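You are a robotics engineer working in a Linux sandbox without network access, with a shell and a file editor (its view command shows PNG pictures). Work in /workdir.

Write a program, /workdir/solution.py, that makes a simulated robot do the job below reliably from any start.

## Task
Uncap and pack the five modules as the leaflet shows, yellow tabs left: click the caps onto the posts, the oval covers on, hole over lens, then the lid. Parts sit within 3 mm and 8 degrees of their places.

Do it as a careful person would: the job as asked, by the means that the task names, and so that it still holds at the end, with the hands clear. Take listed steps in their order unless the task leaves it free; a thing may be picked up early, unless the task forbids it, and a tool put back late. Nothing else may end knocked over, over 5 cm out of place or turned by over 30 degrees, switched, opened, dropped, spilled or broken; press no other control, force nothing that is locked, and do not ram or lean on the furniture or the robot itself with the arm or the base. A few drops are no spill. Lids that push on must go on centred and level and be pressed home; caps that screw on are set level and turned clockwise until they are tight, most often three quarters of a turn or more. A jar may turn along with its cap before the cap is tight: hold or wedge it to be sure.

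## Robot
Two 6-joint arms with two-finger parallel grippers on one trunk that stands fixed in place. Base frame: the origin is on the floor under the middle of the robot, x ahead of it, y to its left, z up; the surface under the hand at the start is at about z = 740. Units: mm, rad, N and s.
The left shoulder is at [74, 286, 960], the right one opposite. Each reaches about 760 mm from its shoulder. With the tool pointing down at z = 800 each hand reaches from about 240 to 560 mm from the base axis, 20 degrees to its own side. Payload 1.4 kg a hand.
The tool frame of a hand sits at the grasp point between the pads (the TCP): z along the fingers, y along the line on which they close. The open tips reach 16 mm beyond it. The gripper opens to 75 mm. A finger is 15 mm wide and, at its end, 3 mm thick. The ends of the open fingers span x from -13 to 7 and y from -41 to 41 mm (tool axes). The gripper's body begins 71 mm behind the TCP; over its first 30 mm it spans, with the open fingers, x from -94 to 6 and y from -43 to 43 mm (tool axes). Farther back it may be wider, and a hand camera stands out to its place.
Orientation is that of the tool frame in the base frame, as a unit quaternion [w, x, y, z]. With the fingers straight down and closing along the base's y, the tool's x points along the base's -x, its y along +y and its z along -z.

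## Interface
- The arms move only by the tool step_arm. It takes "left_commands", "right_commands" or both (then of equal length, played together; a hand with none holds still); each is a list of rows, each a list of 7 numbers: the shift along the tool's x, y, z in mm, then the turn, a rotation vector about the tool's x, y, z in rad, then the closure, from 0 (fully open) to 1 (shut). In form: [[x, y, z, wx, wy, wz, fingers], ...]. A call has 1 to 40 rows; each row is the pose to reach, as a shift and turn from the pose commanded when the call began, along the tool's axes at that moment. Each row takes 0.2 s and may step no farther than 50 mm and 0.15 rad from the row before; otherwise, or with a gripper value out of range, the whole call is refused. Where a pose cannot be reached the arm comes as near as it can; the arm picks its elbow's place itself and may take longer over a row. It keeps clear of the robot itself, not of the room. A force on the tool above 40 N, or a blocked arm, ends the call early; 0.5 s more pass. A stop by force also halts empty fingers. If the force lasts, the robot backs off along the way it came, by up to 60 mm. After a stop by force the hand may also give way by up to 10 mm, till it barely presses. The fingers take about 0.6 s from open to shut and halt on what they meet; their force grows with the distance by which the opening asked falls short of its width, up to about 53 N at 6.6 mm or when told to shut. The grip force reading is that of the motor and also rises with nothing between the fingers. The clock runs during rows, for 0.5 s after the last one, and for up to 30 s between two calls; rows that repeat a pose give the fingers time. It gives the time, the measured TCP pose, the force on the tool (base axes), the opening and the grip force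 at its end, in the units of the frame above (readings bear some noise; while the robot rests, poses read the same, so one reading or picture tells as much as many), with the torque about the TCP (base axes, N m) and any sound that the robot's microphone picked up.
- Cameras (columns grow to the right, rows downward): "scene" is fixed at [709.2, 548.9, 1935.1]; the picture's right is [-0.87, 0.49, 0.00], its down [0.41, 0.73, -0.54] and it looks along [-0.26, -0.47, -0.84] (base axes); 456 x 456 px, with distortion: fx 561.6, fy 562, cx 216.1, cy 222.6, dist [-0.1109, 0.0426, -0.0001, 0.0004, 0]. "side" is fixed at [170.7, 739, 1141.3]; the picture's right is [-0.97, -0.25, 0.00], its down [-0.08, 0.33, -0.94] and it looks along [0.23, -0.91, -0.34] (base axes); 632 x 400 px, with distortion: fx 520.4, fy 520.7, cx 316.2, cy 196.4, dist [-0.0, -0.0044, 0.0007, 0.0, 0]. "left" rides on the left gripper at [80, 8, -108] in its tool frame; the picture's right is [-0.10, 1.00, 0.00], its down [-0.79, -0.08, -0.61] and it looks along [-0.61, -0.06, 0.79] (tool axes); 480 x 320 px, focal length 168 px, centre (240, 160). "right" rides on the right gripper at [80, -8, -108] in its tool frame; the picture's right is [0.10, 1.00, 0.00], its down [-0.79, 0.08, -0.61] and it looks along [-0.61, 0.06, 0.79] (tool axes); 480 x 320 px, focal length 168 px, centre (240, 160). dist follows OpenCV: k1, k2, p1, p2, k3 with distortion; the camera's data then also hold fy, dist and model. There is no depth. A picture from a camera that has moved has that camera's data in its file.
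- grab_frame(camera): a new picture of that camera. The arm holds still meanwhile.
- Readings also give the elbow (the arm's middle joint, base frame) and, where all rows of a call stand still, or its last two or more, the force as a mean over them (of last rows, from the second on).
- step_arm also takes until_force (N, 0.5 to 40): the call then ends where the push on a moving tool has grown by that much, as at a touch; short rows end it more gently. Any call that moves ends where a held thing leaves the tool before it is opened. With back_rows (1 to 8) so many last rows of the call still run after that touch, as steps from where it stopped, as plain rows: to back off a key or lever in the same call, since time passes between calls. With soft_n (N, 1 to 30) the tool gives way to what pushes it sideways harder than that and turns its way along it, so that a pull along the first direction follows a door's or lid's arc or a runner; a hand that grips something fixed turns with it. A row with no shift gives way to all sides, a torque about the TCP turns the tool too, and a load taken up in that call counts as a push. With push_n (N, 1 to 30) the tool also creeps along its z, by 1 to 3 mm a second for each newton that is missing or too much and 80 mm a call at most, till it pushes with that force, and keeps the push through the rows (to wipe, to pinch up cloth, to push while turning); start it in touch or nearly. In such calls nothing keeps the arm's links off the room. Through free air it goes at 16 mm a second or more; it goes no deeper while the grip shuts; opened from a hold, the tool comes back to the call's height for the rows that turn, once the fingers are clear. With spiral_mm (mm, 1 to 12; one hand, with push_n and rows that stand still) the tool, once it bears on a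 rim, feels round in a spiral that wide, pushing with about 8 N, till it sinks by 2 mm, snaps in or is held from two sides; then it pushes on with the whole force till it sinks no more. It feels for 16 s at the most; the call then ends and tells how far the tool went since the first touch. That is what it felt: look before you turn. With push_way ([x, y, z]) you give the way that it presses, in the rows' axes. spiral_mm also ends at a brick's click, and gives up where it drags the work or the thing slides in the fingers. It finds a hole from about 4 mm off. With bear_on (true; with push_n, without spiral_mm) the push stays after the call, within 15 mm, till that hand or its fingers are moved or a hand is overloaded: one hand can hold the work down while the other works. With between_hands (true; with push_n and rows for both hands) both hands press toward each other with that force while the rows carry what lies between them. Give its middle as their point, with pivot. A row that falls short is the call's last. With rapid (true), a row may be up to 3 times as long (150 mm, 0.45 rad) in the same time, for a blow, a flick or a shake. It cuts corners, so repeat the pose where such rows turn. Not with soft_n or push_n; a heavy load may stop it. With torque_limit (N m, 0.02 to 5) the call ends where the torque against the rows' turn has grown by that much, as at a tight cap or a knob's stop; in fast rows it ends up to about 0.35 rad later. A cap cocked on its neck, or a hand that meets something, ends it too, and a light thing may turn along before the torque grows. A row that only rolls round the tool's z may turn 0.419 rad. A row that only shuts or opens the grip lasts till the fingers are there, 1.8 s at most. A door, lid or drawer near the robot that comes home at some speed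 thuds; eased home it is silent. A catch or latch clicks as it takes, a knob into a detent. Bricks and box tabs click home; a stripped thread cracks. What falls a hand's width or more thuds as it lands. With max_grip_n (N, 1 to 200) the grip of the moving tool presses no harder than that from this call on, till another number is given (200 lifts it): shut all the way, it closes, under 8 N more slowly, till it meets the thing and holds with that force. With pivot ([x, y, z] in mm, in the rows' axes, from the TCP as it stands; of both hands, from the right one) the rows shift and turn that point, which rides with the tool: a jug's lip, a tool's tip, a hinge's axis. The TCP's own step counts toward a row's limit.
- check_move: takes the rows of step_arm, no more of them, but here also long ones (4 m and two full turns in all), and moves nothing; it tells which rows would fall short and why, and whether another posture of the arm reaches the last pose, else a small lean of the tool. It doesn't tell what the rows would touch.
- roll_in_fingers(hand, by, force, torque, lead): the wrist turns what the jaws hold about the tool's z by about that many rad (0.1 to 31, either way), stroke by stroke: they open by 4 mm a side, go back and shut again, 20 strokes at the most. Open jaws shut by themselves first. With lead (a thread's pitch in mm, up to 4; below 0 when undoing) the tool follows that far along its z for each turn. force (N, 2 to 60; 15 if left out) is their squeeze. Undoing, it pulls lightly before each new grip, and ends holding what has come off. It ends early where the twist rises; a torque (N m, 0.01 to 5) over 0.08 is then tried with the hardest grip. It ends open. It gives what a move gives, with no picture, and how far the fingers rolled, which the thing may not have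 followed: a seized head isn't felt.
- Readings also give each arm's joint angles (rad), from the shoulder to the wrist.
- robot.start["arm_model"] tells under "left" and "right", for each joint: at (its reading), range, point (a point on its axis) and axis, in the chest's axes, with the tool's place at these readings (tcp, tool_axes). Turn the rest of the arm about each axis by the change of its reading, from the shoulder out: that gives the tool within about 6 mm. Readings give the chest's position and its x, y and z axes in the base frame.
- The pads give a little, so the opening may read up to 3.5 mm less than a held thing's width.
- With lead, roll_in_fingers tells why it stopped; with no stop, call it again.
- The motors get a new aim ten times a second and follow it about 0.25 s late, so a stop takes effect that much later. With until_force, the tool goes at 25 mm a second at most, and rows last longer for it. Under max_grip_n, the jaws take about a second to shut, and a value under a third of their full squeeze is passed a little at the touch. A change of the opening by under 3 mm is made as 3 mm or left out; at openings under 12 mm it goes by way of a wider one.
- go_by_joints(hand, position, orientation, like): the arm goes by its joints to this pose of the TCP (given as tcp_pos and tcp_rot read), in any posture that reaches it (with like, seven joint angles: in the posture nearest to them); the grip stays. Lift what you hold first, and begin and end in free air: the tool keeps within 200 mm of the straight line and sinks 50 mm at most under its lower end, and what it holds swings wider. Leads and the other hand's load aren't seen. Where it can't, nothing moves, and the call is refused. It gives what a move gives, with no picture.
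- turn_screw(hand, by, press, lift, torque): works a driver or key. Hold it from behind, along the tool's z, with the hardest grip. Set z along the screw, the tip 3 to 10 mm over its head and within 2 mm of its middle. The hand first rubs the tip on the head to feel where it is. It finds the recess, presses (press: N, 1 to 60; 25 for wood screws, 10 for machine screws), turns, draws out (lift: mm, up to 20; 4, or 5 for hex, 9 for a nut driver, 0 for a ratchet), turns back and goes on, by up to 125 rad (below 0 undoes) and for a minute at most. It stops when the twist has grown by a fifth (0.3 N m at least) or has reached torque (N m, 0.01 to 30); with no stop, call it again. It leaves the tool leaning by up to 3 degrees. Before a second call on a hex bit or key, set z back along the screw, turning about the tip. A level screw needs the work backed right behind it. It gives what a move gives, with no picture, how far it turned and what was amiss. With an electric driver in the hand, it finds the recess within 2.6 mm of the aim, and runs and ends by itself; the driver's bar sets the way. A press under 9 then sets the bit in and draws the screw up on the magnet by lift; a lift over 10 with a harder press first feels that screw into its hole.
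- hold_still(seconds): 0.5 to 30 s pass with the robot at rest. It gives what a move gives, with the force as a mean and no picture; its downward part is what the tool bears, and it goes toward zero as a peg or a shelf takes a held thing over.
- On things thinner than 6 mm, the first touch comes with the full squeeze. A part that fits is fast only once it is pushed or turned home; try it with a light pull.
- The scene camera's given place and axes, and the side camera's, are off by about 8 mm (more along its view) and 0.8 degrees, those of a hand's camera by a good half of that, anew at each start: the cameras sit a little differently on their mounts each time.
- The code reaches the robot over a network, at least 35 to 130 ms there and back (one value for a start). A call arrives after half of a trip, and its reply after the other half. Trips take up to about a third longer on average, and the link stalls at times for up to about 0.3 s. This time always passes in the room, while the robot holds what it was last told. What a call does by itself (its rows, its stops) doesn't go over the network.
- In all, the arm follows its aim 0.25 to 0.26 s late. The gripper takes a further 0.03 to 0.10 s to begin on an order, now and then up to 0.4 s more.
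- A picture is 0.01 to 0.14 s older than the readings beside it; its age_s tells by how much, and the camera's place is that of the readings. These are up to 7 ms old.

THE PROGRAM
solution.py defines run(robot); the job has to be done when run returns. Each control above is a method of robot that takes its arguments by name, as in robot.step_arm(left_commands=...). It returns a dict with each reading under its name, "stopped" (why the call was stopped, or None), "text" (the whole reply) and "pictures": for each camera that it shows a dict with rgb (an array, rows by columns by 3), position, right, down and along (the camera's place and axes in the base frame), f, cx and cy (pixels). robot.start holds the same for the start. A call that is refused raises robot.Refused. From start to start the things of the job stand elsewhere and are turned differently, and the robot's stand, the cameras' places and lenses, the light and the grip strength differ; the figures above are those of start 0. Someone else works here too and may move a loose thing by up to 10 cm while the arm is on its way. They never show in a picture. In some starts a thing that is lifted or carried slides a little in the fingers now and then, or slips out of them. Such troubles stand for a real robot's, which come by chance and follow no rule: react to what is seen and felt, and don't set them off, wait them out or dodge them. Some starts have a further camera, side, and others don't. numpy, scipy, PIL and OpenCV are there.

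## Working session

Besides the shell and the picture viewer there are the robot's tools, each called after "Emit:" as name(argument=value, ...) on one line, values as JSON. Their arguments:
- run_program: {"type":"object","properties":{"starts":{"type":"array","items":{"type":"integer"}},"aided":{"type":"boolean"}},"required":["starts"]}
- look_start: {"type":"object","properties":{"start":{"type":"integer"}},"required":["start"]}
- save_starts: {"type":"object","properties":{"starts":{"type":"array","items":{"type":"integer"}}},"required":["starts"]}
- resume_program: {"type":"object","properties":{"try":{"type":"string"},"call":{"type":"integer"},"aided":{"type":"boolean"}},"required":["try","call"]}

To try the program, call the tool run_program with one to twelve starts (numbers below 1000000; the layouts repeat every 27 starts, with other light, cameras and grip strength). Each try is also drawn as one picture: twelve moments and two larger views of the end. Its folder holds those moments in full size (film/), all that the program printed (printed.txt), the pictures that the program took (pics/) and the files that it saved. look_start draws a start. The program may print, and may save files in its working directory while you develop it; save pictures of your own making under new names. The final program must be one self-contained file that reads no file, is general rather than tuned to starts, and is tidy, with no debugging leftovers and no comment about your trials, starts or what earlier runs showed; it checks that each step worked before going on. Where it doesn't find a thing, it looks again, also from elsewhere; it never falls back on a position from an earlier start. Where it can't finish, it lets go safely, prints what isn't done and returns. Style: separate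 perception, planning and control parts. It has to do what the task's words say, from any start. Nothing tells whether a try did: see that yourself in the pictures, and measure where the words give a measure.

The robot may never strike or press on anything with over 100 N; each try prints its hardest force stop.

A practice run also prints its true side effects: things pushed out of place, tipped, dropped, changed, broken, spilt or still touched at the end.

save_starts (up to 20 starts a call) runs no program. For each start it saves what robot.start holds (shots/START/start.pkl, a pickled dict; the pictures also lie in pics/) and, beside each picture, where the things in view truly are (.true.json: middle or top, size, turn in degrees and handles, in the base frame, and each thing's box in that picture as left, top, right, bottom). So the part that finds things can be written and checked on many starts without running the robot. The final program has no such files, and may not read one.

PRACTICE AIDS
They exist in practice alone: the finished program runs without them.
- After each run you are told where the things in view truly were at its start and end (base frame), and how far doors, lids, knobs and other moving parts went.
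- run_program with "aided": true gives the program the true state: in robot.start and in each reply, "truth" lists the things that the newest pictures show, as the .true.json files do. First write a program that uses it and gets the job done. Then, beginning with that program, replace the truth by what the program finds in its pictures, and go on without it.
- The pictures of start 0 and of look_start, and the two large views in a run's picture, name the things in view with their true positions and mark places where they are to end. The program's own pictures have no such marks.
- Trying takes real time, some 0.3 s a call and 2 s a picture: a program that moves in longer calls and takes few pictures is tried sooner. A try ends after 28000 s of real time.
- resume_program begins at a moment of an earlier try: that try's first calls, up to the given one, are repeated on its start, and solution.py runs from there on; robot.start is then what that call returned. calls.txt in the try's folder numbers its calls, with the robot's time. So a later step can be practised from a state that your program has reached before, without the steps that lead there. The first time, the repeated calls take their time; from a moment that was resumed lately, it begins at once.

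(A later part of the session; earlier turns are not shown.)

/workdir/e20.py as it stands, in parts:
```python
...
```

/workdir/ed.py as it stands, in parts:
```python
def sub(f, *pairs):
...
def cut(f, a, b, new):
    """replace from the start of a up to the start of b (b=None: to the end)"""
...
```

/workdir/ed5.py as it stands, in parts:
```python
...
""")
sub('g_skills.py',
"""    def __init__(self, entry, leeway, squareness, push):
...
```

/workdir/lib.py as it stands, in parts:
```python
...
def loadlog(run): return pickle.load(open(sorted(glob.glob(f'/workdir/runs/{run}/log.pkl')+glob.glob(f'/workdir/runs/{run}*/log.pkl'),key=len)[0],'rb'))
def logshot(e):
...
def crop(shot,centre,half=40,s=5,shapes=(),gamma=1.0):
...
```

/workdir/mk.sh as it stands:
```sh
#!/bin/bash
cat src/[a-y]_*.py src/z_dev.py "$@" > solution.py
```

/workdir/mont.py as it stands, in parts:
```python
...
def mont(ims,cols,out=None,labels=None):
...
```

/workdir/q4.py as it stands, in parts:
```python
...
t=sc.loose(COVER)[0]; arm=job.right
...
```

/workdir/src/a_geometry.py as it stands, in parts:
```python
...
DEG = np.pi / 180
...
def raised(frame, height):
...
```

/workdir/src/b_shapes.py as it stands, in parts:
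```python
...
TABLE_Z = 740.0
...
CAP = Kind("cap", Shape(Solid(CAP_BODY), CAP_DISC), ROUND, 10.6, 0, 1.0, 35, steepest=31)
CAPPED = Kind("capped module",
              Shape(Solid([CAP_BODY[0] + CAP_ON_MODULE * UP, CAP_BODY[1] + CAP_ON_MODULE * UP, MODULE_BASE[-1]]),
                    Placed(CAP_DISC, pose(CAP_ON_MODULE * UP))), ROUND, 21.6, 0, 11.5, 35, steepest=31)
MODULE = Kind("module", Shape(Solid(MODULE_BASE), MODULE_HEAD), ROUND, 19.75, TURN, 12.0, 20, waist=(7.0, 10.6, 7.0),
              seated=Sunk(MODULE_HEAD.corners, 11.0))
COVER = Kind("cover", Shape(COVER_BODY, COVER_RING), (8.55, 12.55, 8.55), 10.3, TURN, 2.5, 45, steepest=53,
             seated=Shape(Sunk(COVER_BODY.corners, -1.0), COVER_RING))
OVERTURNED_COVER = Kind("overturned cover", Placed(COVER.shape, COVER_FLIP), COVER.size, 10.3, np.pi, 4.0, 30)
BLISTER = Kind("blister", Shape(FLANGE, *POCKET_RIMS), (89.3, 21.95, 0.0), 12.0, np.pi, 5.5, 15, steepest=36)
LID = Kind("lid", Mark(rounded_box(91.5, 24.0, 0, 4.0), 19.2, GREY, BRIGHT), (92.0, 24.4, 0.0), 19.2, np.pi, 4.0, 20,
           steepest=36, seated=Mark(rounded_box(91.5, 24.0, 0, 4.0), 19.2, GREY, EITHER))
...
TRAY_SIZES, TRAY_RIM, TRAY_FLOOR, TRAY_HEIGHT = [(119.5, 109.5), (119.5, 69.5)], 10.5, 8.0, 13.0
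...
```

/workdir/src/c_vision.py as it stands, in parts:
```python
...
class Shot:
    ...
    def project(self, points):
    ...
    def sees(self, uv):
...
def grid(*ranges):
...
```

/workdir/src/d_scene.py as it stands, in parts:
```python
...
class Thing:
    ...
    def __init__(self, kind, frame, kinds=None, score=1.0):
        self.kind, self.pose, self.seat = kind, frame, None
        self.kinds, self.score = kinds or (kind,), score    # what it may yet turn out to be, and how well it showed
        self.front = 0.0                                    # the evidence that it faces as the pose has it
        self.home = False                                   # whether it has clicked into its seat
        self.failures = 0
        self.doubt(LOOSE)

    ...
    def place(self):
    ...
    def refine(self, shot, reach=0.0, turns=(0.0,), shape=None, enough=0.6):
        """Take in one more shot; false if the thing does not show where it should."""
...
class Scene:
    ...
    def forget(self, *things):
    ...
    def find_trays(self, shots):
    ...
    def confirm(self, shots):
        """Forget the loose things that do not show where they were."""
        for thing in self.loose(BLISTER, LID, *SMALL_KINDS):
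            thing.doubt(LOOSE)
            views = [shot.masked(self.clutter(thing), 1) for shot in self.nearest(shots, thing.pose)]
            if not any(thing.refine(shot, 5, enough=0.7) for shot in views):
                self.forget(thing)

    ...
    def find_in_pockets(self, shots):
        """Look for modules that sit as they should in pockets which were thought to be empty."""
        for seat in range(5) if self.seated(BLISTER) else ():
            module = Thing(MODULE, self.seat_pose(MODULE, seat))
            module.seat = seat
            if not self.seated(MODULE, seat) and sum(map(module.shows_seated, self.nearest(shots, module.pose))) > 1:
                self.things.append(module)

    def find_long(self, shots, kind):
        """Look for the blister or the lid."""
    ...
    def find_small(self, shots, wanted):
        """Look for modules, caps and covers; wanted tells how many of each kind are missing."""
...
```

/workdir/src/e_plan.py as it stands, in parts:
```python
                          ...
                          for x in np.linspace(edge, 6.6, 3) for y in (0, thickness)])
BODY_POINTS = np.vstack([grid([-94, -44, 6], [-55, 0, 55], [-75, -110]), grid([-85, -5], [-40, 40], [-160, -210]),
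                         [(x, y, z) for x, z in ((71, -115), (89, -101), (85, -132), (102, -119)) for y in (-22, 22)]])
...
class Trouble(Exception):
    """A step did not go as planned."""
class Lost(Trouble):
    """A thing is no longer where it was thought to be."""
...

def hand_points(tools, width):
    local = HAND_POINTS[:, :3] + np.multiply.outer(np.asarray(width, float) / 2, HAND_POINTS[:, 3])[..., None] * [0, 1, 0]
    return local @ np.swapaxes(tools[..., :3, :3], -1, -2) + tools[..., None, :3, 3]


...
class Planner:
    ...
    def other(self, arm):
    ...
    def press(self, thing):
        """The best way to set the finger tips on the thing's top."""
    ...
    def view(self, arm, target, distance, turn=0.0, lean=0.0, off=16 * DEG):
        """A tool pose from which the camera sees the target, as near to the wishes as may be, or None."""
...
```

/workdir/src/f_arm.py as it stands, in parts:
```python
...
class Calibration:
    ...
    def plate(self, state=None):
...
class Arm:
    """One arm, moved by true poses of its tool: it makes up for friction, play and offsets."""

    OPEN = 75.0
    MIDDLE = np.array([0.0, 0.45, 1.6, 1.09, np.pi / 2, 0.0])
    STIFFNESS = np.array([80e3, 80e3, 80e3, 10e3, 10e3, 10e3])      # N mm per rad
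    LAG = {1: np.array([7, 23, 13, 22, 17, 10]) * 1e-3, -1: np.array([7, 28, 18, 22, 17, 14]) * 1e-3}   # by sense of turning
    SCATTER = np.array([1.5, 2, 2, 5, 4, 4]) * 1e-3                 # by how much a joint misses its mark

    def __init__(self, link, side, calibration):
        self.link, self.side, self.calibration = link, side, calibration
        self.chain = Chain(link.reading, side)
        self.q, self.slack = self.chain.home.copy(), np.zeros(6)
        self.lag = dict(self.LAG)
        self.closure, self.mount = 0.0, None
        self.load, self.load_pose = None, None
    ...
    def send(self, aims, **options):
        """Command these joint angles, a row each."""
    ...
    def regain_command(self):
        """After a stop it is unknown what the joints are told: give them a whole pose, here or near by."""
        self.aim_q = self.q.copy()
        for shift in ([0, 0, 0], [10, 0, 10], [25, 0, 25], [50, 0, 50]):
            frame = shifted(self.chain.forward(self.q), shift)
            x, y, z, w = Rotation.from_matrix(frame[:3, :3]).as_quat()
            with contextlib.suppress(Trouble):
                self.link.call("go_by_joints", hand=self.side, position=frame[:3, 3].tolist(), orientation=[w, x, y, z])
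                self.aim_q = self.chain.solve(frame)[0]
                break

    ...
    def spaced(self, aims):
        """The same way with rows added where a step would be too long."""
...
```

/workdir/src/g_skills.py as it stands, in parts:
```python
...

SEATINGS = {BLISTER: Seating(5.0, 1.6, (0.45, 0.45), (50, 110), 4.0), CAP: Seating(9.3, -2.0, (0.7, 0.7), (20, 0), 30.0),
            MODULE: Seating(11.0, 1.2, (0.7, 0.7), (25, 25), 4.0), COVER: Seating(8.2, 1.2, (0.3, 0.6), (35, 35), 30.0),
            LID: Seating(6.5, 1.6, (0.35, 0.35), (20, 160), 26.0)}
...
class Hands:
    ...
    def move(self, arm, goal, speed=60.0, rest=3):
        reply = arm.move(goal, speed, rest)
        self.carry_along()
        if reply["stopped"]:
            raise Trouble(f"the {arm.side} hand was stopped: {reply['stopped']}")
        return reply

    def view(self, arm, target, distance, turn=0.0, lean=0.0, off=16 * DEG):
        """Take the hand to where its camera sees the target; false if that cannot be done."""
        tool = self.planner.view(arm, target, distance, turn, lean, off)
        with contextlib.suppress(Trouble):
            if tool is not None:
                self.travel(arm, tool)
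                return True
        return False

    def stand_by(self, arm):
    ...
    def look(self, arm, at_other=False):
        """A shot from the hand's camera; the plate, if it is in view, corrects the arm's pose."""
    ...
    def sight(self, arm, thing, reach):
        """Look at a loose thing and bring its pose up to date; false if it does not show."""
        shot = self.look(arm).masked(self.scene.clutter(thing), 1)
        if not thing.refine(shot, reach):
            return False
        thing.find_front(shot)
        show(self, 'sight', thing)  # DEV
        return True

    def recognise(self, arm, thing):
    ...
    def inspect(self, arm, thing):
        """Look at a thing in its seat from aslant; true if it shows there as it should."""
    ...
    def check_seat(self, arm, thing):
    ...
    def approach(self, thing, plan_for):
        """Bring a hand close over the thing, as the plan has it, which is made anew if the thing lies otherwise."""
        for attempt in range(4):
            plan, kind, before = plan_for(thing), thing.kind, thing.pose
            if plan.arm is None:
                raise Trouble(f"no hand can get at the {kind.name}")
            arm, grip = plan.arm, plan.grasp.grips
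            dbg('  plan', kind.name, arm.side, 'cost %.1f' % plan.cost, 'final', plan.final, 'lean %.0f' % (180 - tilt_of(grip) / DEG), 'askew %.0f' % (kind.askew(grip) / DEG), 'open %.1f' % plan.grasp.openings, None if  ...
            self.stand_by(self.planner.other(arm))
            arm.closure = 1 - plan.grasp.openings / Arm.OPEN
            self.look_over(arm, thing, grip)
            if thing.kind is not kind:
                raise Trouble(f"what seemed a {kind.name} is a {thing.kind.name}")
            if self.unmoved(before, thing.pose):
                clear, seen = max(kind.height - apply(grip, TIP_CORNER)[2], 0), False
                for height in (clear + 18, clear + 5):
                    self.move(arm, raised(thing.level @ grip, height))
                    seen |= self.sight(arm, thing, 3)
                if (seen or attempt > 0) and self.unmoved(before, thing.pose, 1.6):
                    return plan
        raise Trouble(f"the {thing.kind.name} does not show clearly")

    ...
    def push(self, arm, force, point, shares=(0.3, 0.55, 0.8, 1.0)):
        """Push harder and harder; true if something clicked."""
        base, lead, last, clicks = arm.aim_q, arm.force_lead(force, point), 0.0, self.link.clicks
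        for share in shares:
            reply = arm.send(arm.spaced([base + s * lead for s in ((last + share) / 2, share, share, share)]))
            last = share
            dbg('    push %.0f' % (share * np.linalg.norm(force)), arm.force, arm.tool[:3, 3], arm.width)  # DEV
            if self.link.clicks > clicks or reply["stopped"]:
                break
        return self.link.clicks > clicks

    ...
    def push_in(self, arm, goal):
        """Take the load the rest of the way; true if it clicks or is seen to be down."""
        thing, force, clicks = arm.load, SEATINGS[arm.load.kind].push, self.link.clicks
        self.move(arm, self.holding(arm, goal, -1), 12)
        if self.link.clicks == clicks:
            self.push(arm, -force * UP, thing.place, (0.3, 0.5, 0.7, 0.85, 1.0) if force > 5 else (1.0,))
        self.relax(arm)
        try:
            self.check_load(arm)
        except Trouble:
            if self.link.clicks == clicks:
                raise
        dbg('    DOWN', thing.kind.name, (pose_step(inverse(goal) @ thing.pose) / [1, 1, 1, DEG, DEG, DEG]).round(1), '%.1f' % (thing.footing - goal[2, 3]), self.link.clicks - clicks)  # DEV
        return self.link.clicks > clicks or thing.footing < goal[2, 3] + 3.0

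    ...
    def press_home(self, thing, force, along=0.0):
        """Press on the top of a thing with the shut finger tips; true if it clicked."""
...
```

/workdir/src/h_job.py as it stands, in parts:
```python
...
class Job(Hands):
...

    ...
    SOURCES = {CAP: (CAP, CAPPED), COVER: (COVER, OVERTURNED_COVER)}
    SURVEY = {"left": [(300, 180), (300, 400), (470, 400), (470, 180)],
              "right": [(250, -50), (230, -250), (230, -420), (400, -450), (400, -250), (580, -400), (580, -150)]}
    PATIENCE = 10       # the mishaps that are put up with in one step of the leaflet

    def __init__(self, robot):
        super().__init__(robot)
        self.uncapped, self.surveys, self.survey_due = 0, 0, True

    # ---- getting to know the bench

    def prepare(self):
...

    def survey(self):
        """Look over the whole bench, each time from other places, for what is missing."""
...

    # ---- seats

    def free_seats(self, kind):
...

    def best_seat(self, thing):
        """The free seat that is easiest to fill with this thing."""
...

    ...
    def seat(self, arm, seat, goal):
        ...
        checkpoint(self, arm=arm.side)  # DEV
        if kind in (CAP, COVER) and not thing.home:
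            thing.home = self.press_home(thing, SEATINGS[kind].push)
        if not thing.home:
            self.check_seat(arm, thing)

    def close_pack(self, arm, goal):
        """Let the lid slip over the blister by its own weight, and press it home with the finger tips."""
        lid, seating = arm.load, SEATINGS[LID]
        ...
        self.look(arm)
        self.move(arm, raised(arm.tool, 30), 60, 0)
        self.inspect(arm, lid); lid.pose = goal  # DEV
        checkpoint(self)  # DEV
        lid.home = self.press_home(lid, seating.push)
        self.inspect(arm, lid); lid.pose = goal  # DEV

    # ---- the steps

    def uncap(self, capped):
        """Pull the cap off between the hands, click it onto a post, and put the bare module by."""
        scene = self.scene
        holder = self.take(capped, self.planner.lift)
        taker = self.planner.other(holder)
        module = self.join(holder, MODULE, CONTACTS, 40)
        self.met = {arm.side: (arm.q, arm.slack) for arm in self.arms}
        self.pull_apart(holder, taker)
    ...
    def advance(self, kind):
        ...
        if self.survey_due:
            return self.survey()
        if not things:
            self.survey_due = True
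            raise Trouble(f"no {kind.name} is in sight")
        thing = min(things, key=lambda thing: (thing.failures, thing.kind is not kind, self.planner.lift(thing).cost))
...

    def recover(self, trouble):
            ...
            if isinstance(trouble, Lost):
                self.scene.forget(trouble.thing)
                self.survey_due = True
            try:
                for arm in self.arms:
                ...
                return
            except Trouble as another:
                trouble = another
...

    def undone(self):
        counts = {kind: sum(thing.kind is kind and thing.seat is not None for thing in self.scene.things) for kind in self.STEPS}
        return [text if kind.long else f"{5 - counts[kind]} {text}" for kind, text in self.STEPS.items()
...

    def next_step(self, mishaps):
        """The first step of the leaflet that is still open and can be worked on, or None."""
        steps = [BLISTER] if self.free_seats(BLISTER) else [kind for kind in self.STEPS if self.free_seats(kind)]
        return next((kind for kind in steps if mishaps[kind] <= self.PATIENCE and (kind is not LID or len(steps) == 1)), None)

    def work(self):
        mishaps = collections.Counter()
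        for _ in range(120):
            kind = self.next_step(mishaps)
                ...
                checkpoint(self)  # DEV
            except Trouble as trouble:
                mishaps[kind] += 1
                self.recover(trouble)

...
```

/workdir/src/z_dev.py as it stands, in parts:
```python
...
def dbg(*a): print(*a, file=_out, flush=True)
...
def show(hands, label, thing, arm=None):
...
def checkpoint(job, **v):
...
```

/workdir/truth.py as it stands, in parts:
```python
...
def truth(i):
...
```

View /workdir/runs/043_start1/film.png

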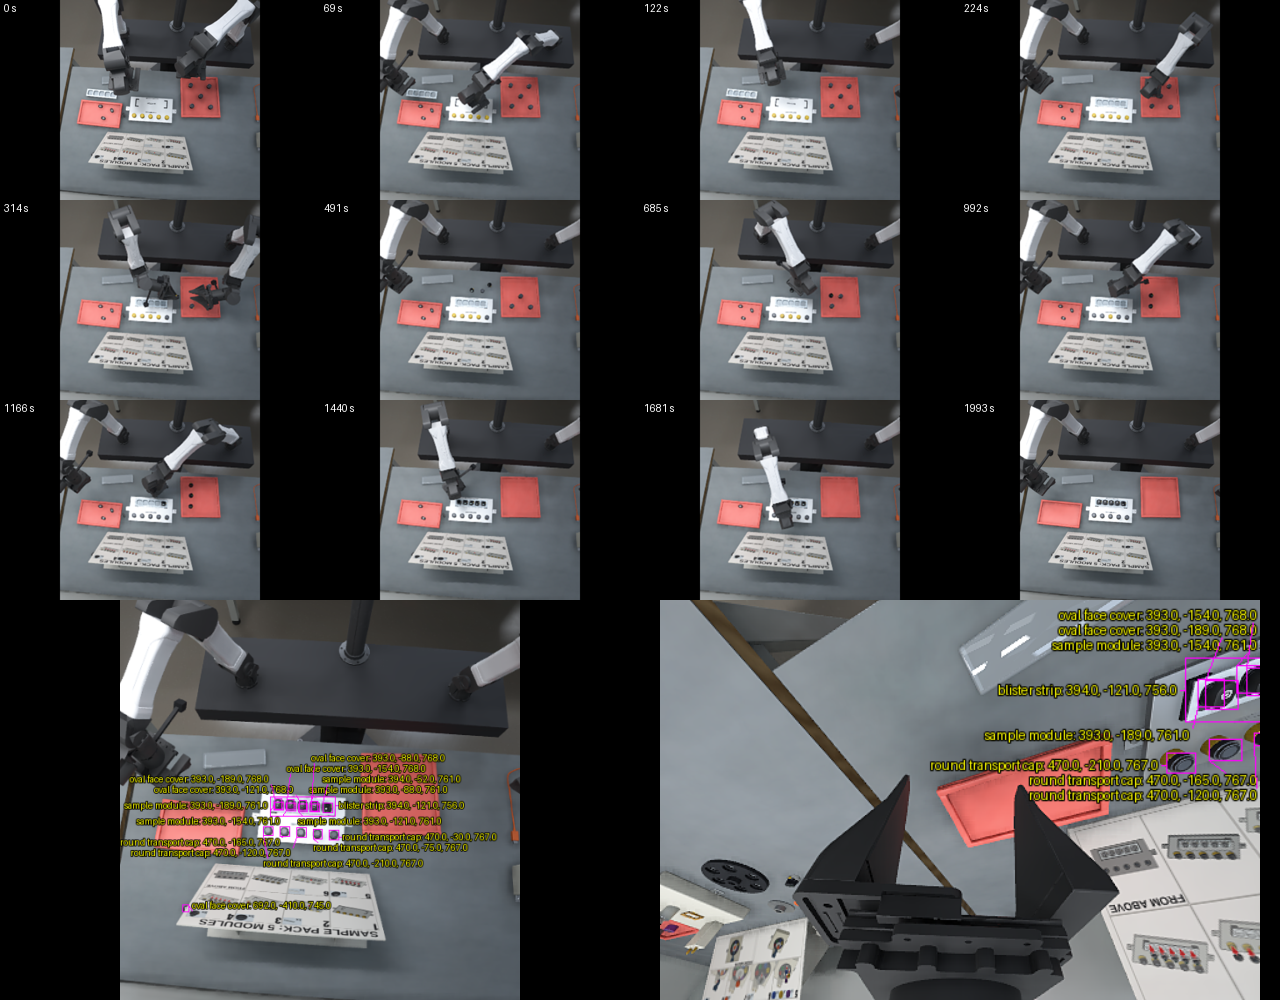

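```bash
cd /workdir; cat truth.py; python - <<'E'
from truth import *
import collections
print(collections.Counter(t['name'] for i in range(27) for t in truth(i)))
print(truth(1)[6])
E
cat src/c_vision.py
```

```text
import json,glob,pickle
def truth(i):
    seen={}
    for f in glob.glob(f'shots/{i}/pics/*.true.json'):
        for t in json.load(open(f))['things']:
            seen[(t['name'],tuple(t['centre']))]=t
    return sorted(seen.values(),key=lambda t:t['name'])
def start(i): return pickle.load(open(f'shots/{i}/start.pkl','rb'))
Counter({'oval face cover': 135, 'round transport cap': 135, 'sample module': 135, 'blister strip': 27})
{'name': 'round transport cap', 'centre': [396.0, 211.0, 765.0], 'size': [24.0, 24.0, 11.0], 'yaw': -52.0, 'tilt': 0, 'foot_top_z': [759.0, 770.0], 'box': [315, 131, 328, 143]}


# ======================================================================================
# Perception: pictures, and fitting shapes to them
# ======================================================================================

GAMMA = 2.2


def shade(light):
    """The picture's value for an amount of light."""
    return 255 * np.maximum(light, 0) ** (1 / GAMMA)


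def sample(image, uv):
    """The image's values at any array of pixel positions."""
    flat = np.asarray(uv, np.float32).reshape(-1, 2)
    padded = np.zeros((-(-len(flat) // 1024) * 1024, 2), np.float32)
    padded[:len(flat)] = flat
    if not len(flat):
        return np.zeros(np.shape(uv)[:-1] + image.shape[2:], image.dtype)
    values = cv2.remap(image, padded.reshape(-1, 1024, 2), None, cv2.INTER_CUBIC, borderMode=cv2.BORDER_REPLICATE)
    return values.reshape((-1,) + image.shape[2:])[:len(flat)].reshape(np.shape(uv)[:-1] + image.shape[2:])


def picture_pose(picture):
    return pose(picture["position"], nearest_rotation(np.transpose([picture[k] for k in ("right", "down", "along")])))


class Shot:
    """A picture without distortion, the pose of its camera, and the pixels that are hidden."""

    def __init__(self, picture, camera=None):
        self.camera = picture_pose(picture) if camera is None else camera
        self.focal = np.array([picture["f"], picture.get("fy", picture["f"])])
        self.centre = np.array([picture["cx"], picture["cy"]]) - 0.5
        rgb = np.ascontiguousarray(picture["rgb"], np.uint8)
        if "dist" in picture:
            matrix = np.array([[self.focal[0], 0, self.centre[0]], [0, self.focal[1], self.centre[1]], [0, 0, 1]])
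            rgb = cv2.undistort(rgb, matrix, np.array(picture["dist"], float))
        self.rgb = rgb.astype(np.float32)
        light = (self.rgb / 255) ** GAMMA
        self.channels = [light.mean(2), light[..., 2].copy(), light.max(2), light[..., 0] - light[..., 1],
                         light[..., 1] - light[..., 2] + 0.005]
        self.hidden = np.zeros(rgb.shape[:2], np.uint8)
        self.blurred = {}

    def smooth(self, channel, blur):
        if (channel, blur) not in self.blurred:
            self.blurred[channel, blur] = cv2.GaussianBlur(np.log(shade(self.channels[channel]) + 15), (0, 0), blur)
        return self.blurred[channel, blur]

    @property
    def eye(self):
        return self.camera[:3, 3]

    def pixels(self, local):
        return local[..., :2] / np.maximum(local[..., 2:], 0.1) * self.focal + self.centre

    def project(self, points):
        return self.pixels(apply(inverse(self.camera), points))

    def on_plane(self, uv, height):
        local = (np.asarray(uv, float) - self.centre) / self.focal
        rays = np.concatenate([local, np.ones(local.shape[:-1] + (1,))], -1) @ self.camera[:3, :3].T
        return self.eye + rays * (height - self.eye[2]) / np.minimum(rays[..., 2:], -1e-3)

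    def masked(self, hulls, margin=2):
        """The same shot with these convex bodies hidden as well."""
        shot = Shot.__new__(Shot)
        shot.__dict__.update(self.__dict__)
        mask = np.zeros_like(self.hidden)
        for hull in hulls:
            local = apply(inverse(self.camera), hull)
            if local[:, 2].max() > 5:
                uv = np.round(np.clip(self.pixels(local), -4000, 4000)).astype(np.int32)
                cv2.fillConvexPoly(mask, cv2.convexHull(uv), 1)
        if margin:
            mask = cv2.dilate(mask, cv2.getStructuringElement(cv2.MORPH_ELLIPSE, (2 * margin + 1,) * 2))
        shot.hidden = self.hidden | mask
        return shot

    def sees(self, uv):
        ij = np.round(uv).astype(int)
        size = np.array(self.hidden.shape[::-1])
        inside = ((ij >= 3) & (ij < size - 3)).all(-1)
        ij = np.clip(ij, 0, size - 1)
        return inside & (self.hidden[ij[..., 1], ij[..., 0]] == 0)

    def share_seen(self, shape, frame):
        points = shape.edges(apply(inverse(frame), self.eye))[0]
        return self.sees(self.project(apply(frame, points))).sum() / max(len(points), 1)

    def edge_pixels(self, frame, points, tangents):
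        """Where edges of a thing at this pose (or these poses) lie, and their outward normals."""
        relative = inverse(self.camera) @ frame
        local = apply(relative, points)
        normal = np.cross(local, tangents @ np.swapaxes(relative[..., :3, :3], -1, -2))[..., :2]
        return self.pixels(local), normal / (np.linalg.norm(normal, axis=-1, keepdims=True) + 1e-9), local


def find_edges(image, uv, normals, reach, polarity):
    """The offset and the height of the clearest step in brightness along each normal."""
    offsets = np.arange(-reach - 1, reach + 1.01, 0.5)
    lines = uv[:, None] + offsets[:, None] * normals[:, None]
    sideways = (normals[:, ::-1] * [1, -1])[:, None]
    profile = sample(image, np.stack([lines - sideways, lines, lines + sideways])).mean(0)
    slope, offsets = profile[:, 2:] - profile[:, :-2], offsets[1:-1]
    slope = np.where(polarity[:, None] == EITHER, np.abs(slope), slope * polarity[:, None])
    height = np.abs(shade(profile[:, 2:]) - shade(profile[:, :-2])) * (slope > 0)
    peak = np.zeros(slope.shape, bool)
    peak[:, 1:-1] = (slope[:, 1:-1] >= slope[:, :-2]) & (slope[:, 1:-1] > slope[:, 2:])
    merit = np.where(peak, height, 0) * np.exp(-0.5 * (offsets / reach) ** 2)
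    k, rows = merit.argmax(1).clip(1, len(offsets) - 2), np.arange(len(uv))
    before, best, after = slope[rows, k - 1], slope[rows, k], slope[rows, k + 1]
    found = merit.max(1) > 0
    offset = offsets[k] + 0.25 * (before - after) / np.minimum(before - 2 * best + after, -1e-12)
    return np.where(found, offset, 0), np.where(found, height[rows, k], 0)


def contrast(shot, shape, frames, blur=1.2, limit=0.4):
    """For each pose, how well the shape's edges lie on steps in brightness."""
    eye = apply(inverse(frames[len(frames) // 2]), shot.eye)
    points, tangents, channel, polarity = shape.edges(eye)
    uv, normals, _ = shot.edge_pixels(frames, points, tangents)
    steps = np.zeros(uv.shape[:2], np.float32)
    for k in np.unique(channel):
        image = shot.smooth(k, blur)
        here, stride = uv[:, channel == k], normals[:, channel == k] * 1.3 * blur
        steps[:, channel == k] = sample(image, here + stride) - sample(image, here - stride)
    steps = np.clip(np.where(polarity == EITHER, np.abs(steps), steps * polarity), -limit, limit)
    seen = shot.sees(uv)
    return (steps * seen).sum(1) / np.maximum(seen.sum(1), 0.5 * len(points) + 1)


def best_pose(shot, shape, frames, **options):
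    return frames[contrast(shot, shape, frames, **options).argmax()]


def search_near(shots, shape, frame, reach, turns=(0.0,), step=1.0, **options):
    """The best contrast of a shape that is shifted and turned on its floor, and its pose there."""
    shifts, found = pose(grid(span(reach, step), span(reach, step), [0])), []
    for turn in turns:
        frames = frame @ shifts @ flat_pose(0, 0, 0, turn)
        scores = np.mean([contrast(shot, shape, frames, **options) for shot in shots], axis=0)
        found.append((scores.max(), frames[scores.argmax()]))
    return max(found, key=lambda pair: pair[0])


def grid(*ranges):
    return np.stack(np.meshgrid(*ranges, indexing="ij"), -1).reshape(-1, len(ranges))


def span(half, step):
    count = int(round(half / step))
    return np.arange(-count, count + 1) * step


class Fit:
    """A shape's pose as found in a shot; information is about a step in the thing's own frame."""

    def __init__(self, frame, information, matched, visible):
        self.pose, self.information, self.matched = frame, information, matched
        self.share = matched / max(visible, 1)


def fit_shape(shot, shape, start, spread, expected=None, reaches=(4, 2.5, 1.5), faintest=5.0):
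    """Move a shape from the start pose onto the picture's edges.

    spread holds the standard deviations, or the covariance, of a step from the expected pose, in
    the thing's frame. A slight bloom of all bright areas over the dark ones is allowed for.
    """
    expected = start if expected is None else expected
    prior = np.diag(1 / np.square(spread)) if np.ndim(spread) == 1 else np.linalg.inv(spread)
    frame = start
    for reach in reaches:
        points, tangents, channel, polarity = shape.edges(apply(inverse(frame), shot.eye))
        uv, normals, _ = shot.edge_pixels(frame, points, tangents)
        seen = shot.sees(uv)
        offset, height = np.zeros(len(uv)), np.zeros(len(uv))
        for k in np.unique(channel[seen]):
            pick = seen & (channel == k)
            offset[pick], height[pick] = find_edges(shot.channels[k], uv[pick], normals[pick], reach, polarity[pick])
        target = uv + offset[:, None] * normals
        clear = (height > faintest) * np.minimum(1, height / (3 * faintest))
        for scale in np.array([0.6, 0.4, 0.3, 0.3]) * reach:
            relative = inverse(shot.camera) @ frame
            local = apply(relative, points)
            error = ((shot.pixels(local) - target) * normals).sum(1)
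            depth = np.maximum(local[:, 2:], 5.0)
            across = normals * shot.focal / depth
            pull = np.column_stack([across, -(across * local[:, :2] / depth).sum(1)]) @ relative[:3, :3]
            jacobian = np.hstack([pull, np.cross(points, pull)])
            weight = clear / (1 + (error / scale) ** 2) ** 2 / 0.4 ** 2
            bloom = weight * polarity / np.sqrt(weight @ polarity ** 2 + 0.15 ** -2)
            weighted = jacobian.T * weight - np.outer(jacobian.T @ bloom, bloom)
            information = weighted @ jacobian
            gradient = weighted @ error + prior @ pose_step(inverse(expected) @ frame)
            frame = frame @ step_pose(-np.linalg.solve(information + prior, gradient))
    return Fit(frame, information, int(((clear > 0) & (np.abs(error) < 0.7)).sum()), int(seen.sum()))


def find_mount(picture, tool):
    """The hand camera's true pose in the tool frame, from the outline of the open fingers."""
    nominal = inverse(tool) @ picture_pose(picture)
    shot = Shot(picture, np.eye(4))
    expected = inverse(nominal)
    fingers = Fingers(75.0)
    start = best_pose(shot, fingers, pose(grid(span(10, 2), span(10, 2), span(20, 4))) @ expected, blur=1.5)
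    fit = fit_shape(shot, fingers, start, [6, 6, 6, 0.006, 0.006, 0.006], expected, (4, 3, 2, 1.5))
    return inverse(fit.pose), fit.share


def blobs(mask, smallest):
    count, _, stats, centres = cv2.connectedComponentsWithStats(mask.astype(np.uint8))
    return [(centres[k], stats[k, 4]) for k in range(1, count) if stats[k, 4] >= smallest]


def yellowness(rgb):
    red, green, blue = np.moveaxis(rgb, -1, 0)
    return (np.minimum(red, 1.15 * green) - blue) / (red + 20)


def guess_plate(shots):
    """The plate's rough pose, from its row of five yellow posts, or None."""
    row = POST_PITCH * np.arange(-2, 3)
    best, best_score = None, 2.5
    for shot in shots:
        found = [shot.on_plane(uv, TABLE_Z + 17)[:2] for uv, _ in blobs(yellowness(shot.rgb) > 0.42, 15)]
        found = np.array([xy for xy in found if 200 < xy[0] < 750 and abs(xy[1]) < 450]).reshape(-1, 2)
        for a, b in itertools.permutations(found, 2):
            gaps = round(np.linalg.norm(b - a) / POST_PITCH)
            along = (b - a) / np.linalg.norm(b - a)
            if not 2 <= gaps <= 4 or along[1] < 0.7:
                continue
            posts = a + (row[:, None] - row[0]) * (b - a) / (gaps * POST_PITCH)
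            miss = np.linalg.norm(posts[:, None] - found, axis=2).min(1)
            score = np.exp(-(miss / 8) ** 2).sum() - abs(np.linalg.norm(b - a) / gaps - POST_PITCH) / 10
            if score > best_score:
                best, best_score = flat_pose(*posts[2], TABLE_Z, np.arctan2(-along[0], along[1])), score
    return best


def search_plate(shot, shape, expected):
    """The plate's pose in a shot whose camera may be off by several degrees."""
    frame = expected
    for turn, roll, depth, step, blur in ((0.26, 0.12, 0.0, 0.02, 2.5), (0.03, 0.06, 24.0, 0.01, 1.5)):
        steps = grid([0], [0], span(depth, 8.0), span(turn, step), span(turn, step), span(roll, 2 * step))
        frame = best_pose(shot, shape, shot.camera @ step_pose(steps) @ inverse(shot.camera) @ frame, blur=blur)
    return fit_shape(shot, shape, frame, [20, 20, 20, 0.1, 0.1, 0.1], reaches=(7, 5, 3, 2, 1.5))


class Map:
    """A grid on a level plane, onto which shots are laid."""

    CELL = 2.0

    def __init__(self, low, high, height):
        xs, ys = (np.arange(a, b, self.CELL) for a, b in zip(low, high))
        self.points = grid(xs, ys, [height]).reshape(len(xs), len(ys), 3)

    def lay(self, shot, image):
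        """The image's values on the grid, and where the shot has a fair view of it."""
        uv = shot.project(self.points)
        rays = shot.eye - self.points
        return sample(image, uv), shot.sees(uv) & (rays[..., 2] > 0.4 * np.linalg.norm(rays, axis=-1))

    def slopes(self, shots, channel, faint):
        """The direction of the sharp steps in brightness that the shots agree on."""
        total, count = 0.0, 0.5
        for shot in shots:
            image, seen = self.lay(shot, shot.smooth(channel, 0.5))
            image = cv2.GaussianBlur(image, (0, 0), 1.2)
            slope = np.stack(np.gradient(image), -1)
            broad = np.linalg.norm(cv2.GaussianBlur(slope, (0, 0), 4.0), axis=-1, keepdims=True)
            seen = cv2.erode(seen.astype(np.uint8), np.ones((5, 5)))[..., None]
            total = total + seen * slope / (np.linalg.norm(slope, axis=-1, keepdims=True) + broad + faint)
            count = count + seen
        return (total / count).astype(np.float32)

    def match(self, shots, half, channel, faint):
        """The best place for a bright rectangle, and how well its long sides and its ends show."""
        slopes = self.slopes(shots, channel, faint)
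        xy, normals = rounded_box(*half, 0, self.CELL)
        ends = np.abs(normals[:, 0]) > 0.5
        weights = np.where(ends, 0.4 / ends.sum(), 0.6 / (~ends).sum())
        size, found = int(np.hypot(*half) / self.CELL) + 2, []
        for yaw in np.arange(0, np.pi, 1.5 * DEG):
            turn = rotation(yaw * UP)[:2, :2]
            kernel = np.zeros((2 * size + 1, 2 * size + 1, 2), np.float32)
            cells = np.round(xy @ turn.T / self.CELL).astype(int) + size
            np.add.at(kernel, tuple(cells.T), -weights[:, None] * normals @ turn.T)
            score = sum(cv2.filter2D(slopes[..., k], -1, kernel[..., k], borderType=cv2.BORDER_CONSTANT) for k in (0, 1))
            x, y, _ = self.points.reshape(-1, 3)[score.argmax()]
            found.append((float(score.max()), x, y, yaw))
        score, x, y, yaw = max(found)
        return score, flat_pose(x, y, TABLE_Z, yaw)

    def dark_spots(self, shot):
        """The middles of dark patches of the size of a module or a cover."""
        image, seen = self.lay(shot, shade(shot.channels[VALUE]))
        around = cv2.medianBlur(np.clip(image, 0, 255).astype(np.uint8), 41)
        dark = cv2.morphologyEx((image < 0.68 * around).astype(np.uint8), cv2.MORPH_CLOSE, np.ones((3, 3)))
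        dark = cv2.morphologyEx(dark * seen, cv2.MORPH_OPEN, np.ones((3, 3)))
        return [self.points[int(round(row)), int(round(column))] for (column, row), area in blobs(dark, 25) if area < 420]


def match(shot, shape, start):
    """How well a small thing that stands near this pose shows, and its fit."""
    fit = fit_shape(shot, shape, start, [3, 3, 1, 1e-3, 1e-3, 0.3], reaches=(2, 1.5))
    return contrast(shot, shape, fit.pose[None], blur=0.6, limit=0.6)[0] * fit.share ** 2, fit


def tab_turn(shot, frame):
    """By how much a module's pose has to be turned for the yellow tab to be where it shows; None if it does not."""
    turns = np.arange(-np.pi, np.pi, 2 * DEG)
    frames = frame @ pose(axes=rotation(turns[:, None] * UP))
    points = apply(frames, TAB + grid([-0.3], span(3, 1.5), [-1.5, -0.5, 0.5]))
    uv, rays = shot.project(points), shot.eye - points.mean(1)
    facing = (frames[:, :3, 0] * rays).sum(1) < 0.25 * np.linalg.norm(rays, axis=1)
    yellow = yellowness(sample(shot.rgb, uv))
    scores = (yellow - np.median(yellow)).mean(1) * facing
    best = scores.argmax()
    return turns[best] - 1.5 * DEG if scores[best] > 0.15 and shot.sees(uv[best]).mean() > 0.7 else None


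def track_tab(shot, frame):
    """The pose of a module that has slid in its pocket, from its yellow tab; None if that does not show."""
    point = apply(frame, TAB)
    uv = shot.project(point) + grid(span(8, 0.4), span(8, 0.4)) * shot.focal / np.linalg.norm(shot.eye - point)
    red, green, blue = (np.maximum(sample(shot.rgb, uv), 1).T / 255) ** GAMMA
    yellow = red + green - blue * np.median((red + green) / blue)
    weights = np.clip(yellow / yellow.max() - 0.25, 0, 0.35)
    head = sample(shot.rgb, shot.project(apply(frame, grid([-3, 0, 3], [-5, 0, 5], [13, 18])))).mean(1)
    bright = np.percentile(red + green, 90)
    if yellow.max() < 0.13 * bright or not 25 < np.count_nonzero(weights) < 260 or 2 * (np.median(head) / 255) ** GAMMA > 0.16 * bright:
        return None
    return shifted(frame, shot.on_plane(weights @ uv / weights.sum(), point[2]) - point)


def turn_about_tab(shot, frame):
    """The pose of a module whose tab is placed well, turned so that its head fits too; None if that does not show."""
    turns = span(36 * DEG, DEG)
    frames = frame @ pose(TAB, rotation(turns[:, None] * UP)) @ pose(-TAB)
    scores = contrast(shot, MODULE.seated, frames, blur=0.6, limit=1.0)
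    return frames[max(scores.argmax() - 1, 0)] if scores.max() > 0.25 else None


def ring_evidence(shot, frame):
    """Above zero if a cover's white ring, which lies off its middle, is where the pose has it; below if opposite."""
    outline = fit_shape(shot, COVER_BODY, frame, [2, 2, 1, 1e-3, 1e-3, 0.1], reaches=(2, 1.5))
    rings = contrast(shot, COVER_RING, np.array([outline.pose, outline.pose @ HALF_TURN]), blur=0.6, limit=1.0)
    return (rings[0] - rings[1]) * outline.share
```

```bash
cd /workdir; cat ed.py
cat > ed6.py <<'E'
from ed import *
sub('f_arm','''            if reply["stopped"]:
                self.regain_command()
''','''            for arm in self.link.arms if reply["stopped"] else ():
                arm.regain_command()
''','After a stop it is unknown what the joints are told','After a stop it is unknown what either arm\'s joints are told',
'''    SCATTER =''','''    BLOCKED = 0.135                                                 # the lead at which the robot takes a joint to be blocked
    SCATTER =''')
sub('g_skills','''            reply = arm.send(arm.spaced([base + s * lead for s in ((last + share) / 2, share, share, share)]))
''','''            aims = base + np.outer([(last + share) / 2, share, share, share], lead)
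            reply = arm.send(arm.spaced(np.clip(aims, arm.q - arm.BLOCKED, arm.q + arm.BLOCKED)))
''','(20, 0), 30.0)','(20, 0), 27.0)','(35, 35), 30.0)','(35, 35), 27.0)')
sub('e_plan','grid([-94, -44, 6], [-55, 0, 55], [-75, -110])','grid([-94, -44, 6], [-45, 0, 45], [-75, -110])')
sub('d_scene','''            if not any(thing.refine(shot, 5, enough=0.7) for shot in views):''','''            if views and not any(thing.refine(shot, 5, enough=0.7) for shot in views):''')
cut('h_job','    def survey(self):','    # ---- seats','''    def missing(self):
        """How many things of each kind have not been found."""
        count = self.scene.count
        wanted = {BLISTER: 1 - count(BLISTER), LID: 1 - count(LID), CAPPED: 5 - self.uncapped - count(CAPPED),
                  CAP: self.uncapped - count(CAP), MODULE: self.uncapped - count(MODULE), COVER: 5 - count(COVER, OVERTURNED_COVER)}
        return {kind: number for kind, number in wanted.items() if number > 0}

    def sweep(self):
        """Shots of the whole bench, each time from other places."""
        aside, shots = 50 * bool(self.sweeps) * np.array([np.cos(2.4 * self.sweeps), np.sin(2.4 * self.sweeps)]), []
        for arm in self.arms:
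            self.stand_by(self.planner.other(arm))
            arm.closure = 0.0
            for target in self.SWEEP[arm.side] + (self.OUTSKIRTS[arm.side] if self.sweeps else []):
                if self.view(arm, np.array([*(target + aside), TABLE_Z]), 270 - 30 * (self.sweeps % 2)):
                    shots.append(self.look(arm))
        self.sweeps += 1
        return shots

    def look_around(self, place):
        """Shots of one place from several sides."""
        arm, shots = min(self.arms, key=lambda arm: np.linalg.norm((place - arm.chain.base)[:2])), []
        self.stand_by(self.planner.other(arm))
        arm.closure = 0.0
        for turn, lean in ((0, 20), (45, 10), (-45, 10), (0, -5)):
            if self.view(arm, np.r_[place[:2], TABLE_Z], 220, turn * DEG, lean * DEG, 25 * DEG):
                shots.append(self.look(arm))
        return shots

    def survey(self):
        """Look for what is missing: first where it was lost, then over the whole bench."""
        scene, leads, self.leads, self.survey_due = self.scene, self.leads, [], False
        for lead in leads + [None] * 2:
            shots = self.sweep() if lead is None else self.look_around(lead)
            if lead is None and len(scene.trays) < len(TRAY_SIZES):
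                scene.find_trays(shots)
            scene.confirm(shots)
            for kind in (BLISTER, LID):
                if kind in self.missing():
                    scene.find_long(shots, kind)
            if MODULE in self.missing():
                scene.find_in_pockets(shots)
            scene.find_small(shots, {kind: number for kind, number in self.missing().items() if not kind.long})
            for thing in scene.things: show(self, 'survey', thing) if thing.seat is None else 0  # DEV
            if not self.missing():
                return

''')
sub('h_job','''    SURVEY = {"left": [(300, 180), (300, 400), (470, 400), (470, 180)],
              "right": [(250, -50), (230, -250), (230, -420), (400, -450), (400, -250), (580, -400), (580, -150)]}
''','''    SWEEP = {"left": [(300, 180), (300, 400), (470, 400), (470, 180)],
             "right": [(250, -50), (230, -250), (230, -420), (400, -450), (400, -250), (580, -400), (580, -150)]}
    OUTSKIRTS = {"left": [(620, 350), (430, 30)], "right": [(680, -200), (680, -450), (520, -560)]}
''','''        self.uncapped, self.surveys, self.survey_due = 0, 0, True
''','''        self.uncapped, self.sweeps = 0, 0
        self.survey_due, self.leads = True, []      # whether something has to be looked for, and where things were lost
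''','''                self.scene.forget(trouble.thing)
                self.survey_due = True
''','''                self.scene.forget(trouble.thing)
                self.survey_due, self.leads = True, self.leads + [trouble.thing.place]
''',
'''        if kind in (CAP, COVER) and not thing.home:
            thing.home = self.press_home(thing, SEATINGS[kind].push)
        if not thing.home:
            self.check_seat(arm, thing)
''','''        if kind in (BLISTER, MODULE):
            self.check_seat(arm, thing)
            thing.home = True
''',
'''        self.look(arm)
        self.move(arm, raised(arm.tool, 30), 60, 0)
        self.inspect(arm, lid); lid.pose = goal  # DEV
        checkpoint(self)  # DEV
        lid.home = self.press_home(lid, seating.push)
        self.inspect(arm, lid); lid.pose = goal  # DEV
''','''        self.move(arm, raised(arm.tool, 30), 60, 0)
        self.inspect(arm, lid); lid.pose = goal  # DEV

    def fasten(self, thing):
        """Press a thing that lies in its seat until it clicks; if it will not, it has to be put in anew."""
        along = (0, 35, -35)[thing.presses % 3] * (thing.kind is LID)
        thing.presses += 1
        thing.home = self.press_home(thing, SEATINGS[thing.kind].push, along)
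        if not thing.home and thing.presses % 3 == 0:
            if thing.kind is not COVER:
                thing.seat = None
                raise Trouble(f"the {thing.kind.name} does not click home")
            self.check_seat(self.planner.press(thing).arm, thing)
            thing.home = True
''','''Let the lid slip over the blister by its own weight, and press it home with the finger tips.''','''Let the lid slip over the blister by its own weight.''',
'''    def best_seat(self, thing):''','''    def unfastened(self, kind):
        return [thing for thing in self.scene.things if thing.kind is kind and thing.seat is not None and not thing.home]

    def best_seat(self, thing):''',
'''            return self.survey()
        if not things:''','''            return self.survey()
        if self.unfastened(kind):
            return self.fasten(self.unfastened(kind)[0])
        if not things:''',
'''sum(thing.kind is kind and thing.seat is not None for thing''','''sum(thing.kind is kind and thing.home for thing''',
'''[kind for kind in self.STEPS if self.free_seats(kind)]''','''[kind for kind in self.STEPS if self.free_seats(kind) or self.unfastened(kind)]''',
'''            except Trouble as trouble:
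                mishaps[kind] += 1''','''            except MISHAPS as trouble:
                dbg('' if isinstance(trouble, Trouble) else 'CRASH ' + __import__('traceback').format_exc())  # DEV
                mishaps[kind] += 1''','''            except Trouble as another:''','''            except MISHAPS as another:
                dbg('' if isinstance(another, Trouble) else 'CRASH ' + __import__('traceback').format_exc())  # DEV''',
'''        except Trouble:
            thing.failures += 1''','''        except MISHAPS:
            thing.failures += 1''','''            with contextlib.suppress(Trouble):
                if arm.load:''','''            with contextlib.suppress(*MISHAPS):
                if arm.load:''','''            with contextlib.suppress(Trouble):
                self.stand_by(arm)''','''            with contextlib.suppress(*MISHAPS):
                self.stand_by(arm)''','''    except Trouble as trouble:
        print(''','''    except MISHAPS as trouble:
        print(''','range(120)','range(160)')
sub('e_plan','''def hand_points(''','''MISHAPS = (Trouble, ArithmeticError, IndexError, ValueError, np.linalg.LinAlgError)


def hand_points(''')
sub('d_scene','''        self.home = False                                   # whether it has clicked into its seat
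        self.failures = 0''','''        self.home = False                                   # whether it is known to be fast in its seat
        self.failures = self.presses = 0''','''                self.things.append(module)''','''                module.home = True
                self.things.append(module)''')
sub('g_skills','''                raise Trouble(f"no hand can get at the {kind.name}")''','''                raise Lost(thing, "seems to be out of reach")''')
E
python ed6.py && ./mk.sh e20.py && python -c "import solution" && python q4.py 2>&1 | sed -n '2,3p' | cut -c1-100
```

```text
def sub(f, *pairs):
    f='/workdir/src/'+f if '/' not in f else f
    s=open(f).read()
    for a,b in zip(pairs[::2],pairs[1::2]):
        assert s.count(a)==1,(f,a,s.count(a))
        s=s.replace(a,b)
    open(f,'w').write(s)
def cut(f, a, b, new):
    """replace from the start of a up to the start of b (b=None: to the end)"""
    f='/workdir/src/'+f if '/' not in f else f
    s=open(f).read(); assert s.count(a)==1,(a,s.count(a)); i=s.index(a); j=len(s) if b is None else s.index(b,i+1)
    open(f,'w').write(s[:i]+new+s[j:])Traceback (most recent call last):
  File "/workdir/ed6.py", line 2, in <module>
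    sub('f_arm','''            if reply["stopped"]:
    ~~~^^^^^^^^^^^^^^^^^^^^^^^^^^^^^^^^^^^^^^^^^^^^
                    self.regain_command()
                    ^^^^^^^^^^^^^^^^^^^^^
    ...<3 lines>...
    '''    SCATTER =''','''    BLOCKED = 0.135                                                 # the lead at which the robot takes a joint to be blocked
    ^^^^^^^^^^^^^^^^^^^^^^^^^^^^^^^^^^^^^^^^^^^^^^^^^^^^^^^^^^^^^^^^^^^^^^^^^^^^^^^^^^^^^^^^^^^^^^^^^^^^^^^^^^^^^^^^^^^^^^^^^^^^^^^^^^^^^^^^^^^^^^^^^^^^
        SCATTER =''')
        ^^^^^^^^^^^^^
  File "/workdir/ed.py", line 3, in sub
    s=open(f).read()
      ~~~~^^^
FileNotFoundError: [Errno 2] No such file or directory: '/workdir/src/f_arm'
```

```bash
cd /workdir; sed -i "s#f='/workdir/src/'+f if '/' not in f else f#f='/workdir/src/'+f.removesuffix('.py')+'.py' if '/' not in f else f#" ed.py; python ed6.py && ./mk.sh e20.py && python -c "import solution" && python q4.py 2>&1 | sed -n '2,3p' | cut -c1-100; cat > q5.py <<'E'
from lib import *
S=[(e,logshot(e)) for e in loadlog('043_start2') if e['name']=='grab_frame' and 90<e['n']<=116]
T=[t for e,s in S for t in e['reply']['truth'] if t['name'].startswith('blister')]; print(T[0])
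ims=[crop(s,s.project(np.array([414,-46,759.])),(90,70),2.4) for e,s in S if s.sees(s.project(np.array([[414,-46,759.]])))[0]]
mont(ims[:6],3,'v/a.png')
E
python q5.py
```

```text
False 256 30 28
4
{'name': 'blister strip', 'centre': [414.0, -46.0, 759.0], 'size': [179.0, 44.0, 12.0], 'yaw': -87.0, 'tilt': 2, 'foot_top_z': [750.0, 768.0]}
```

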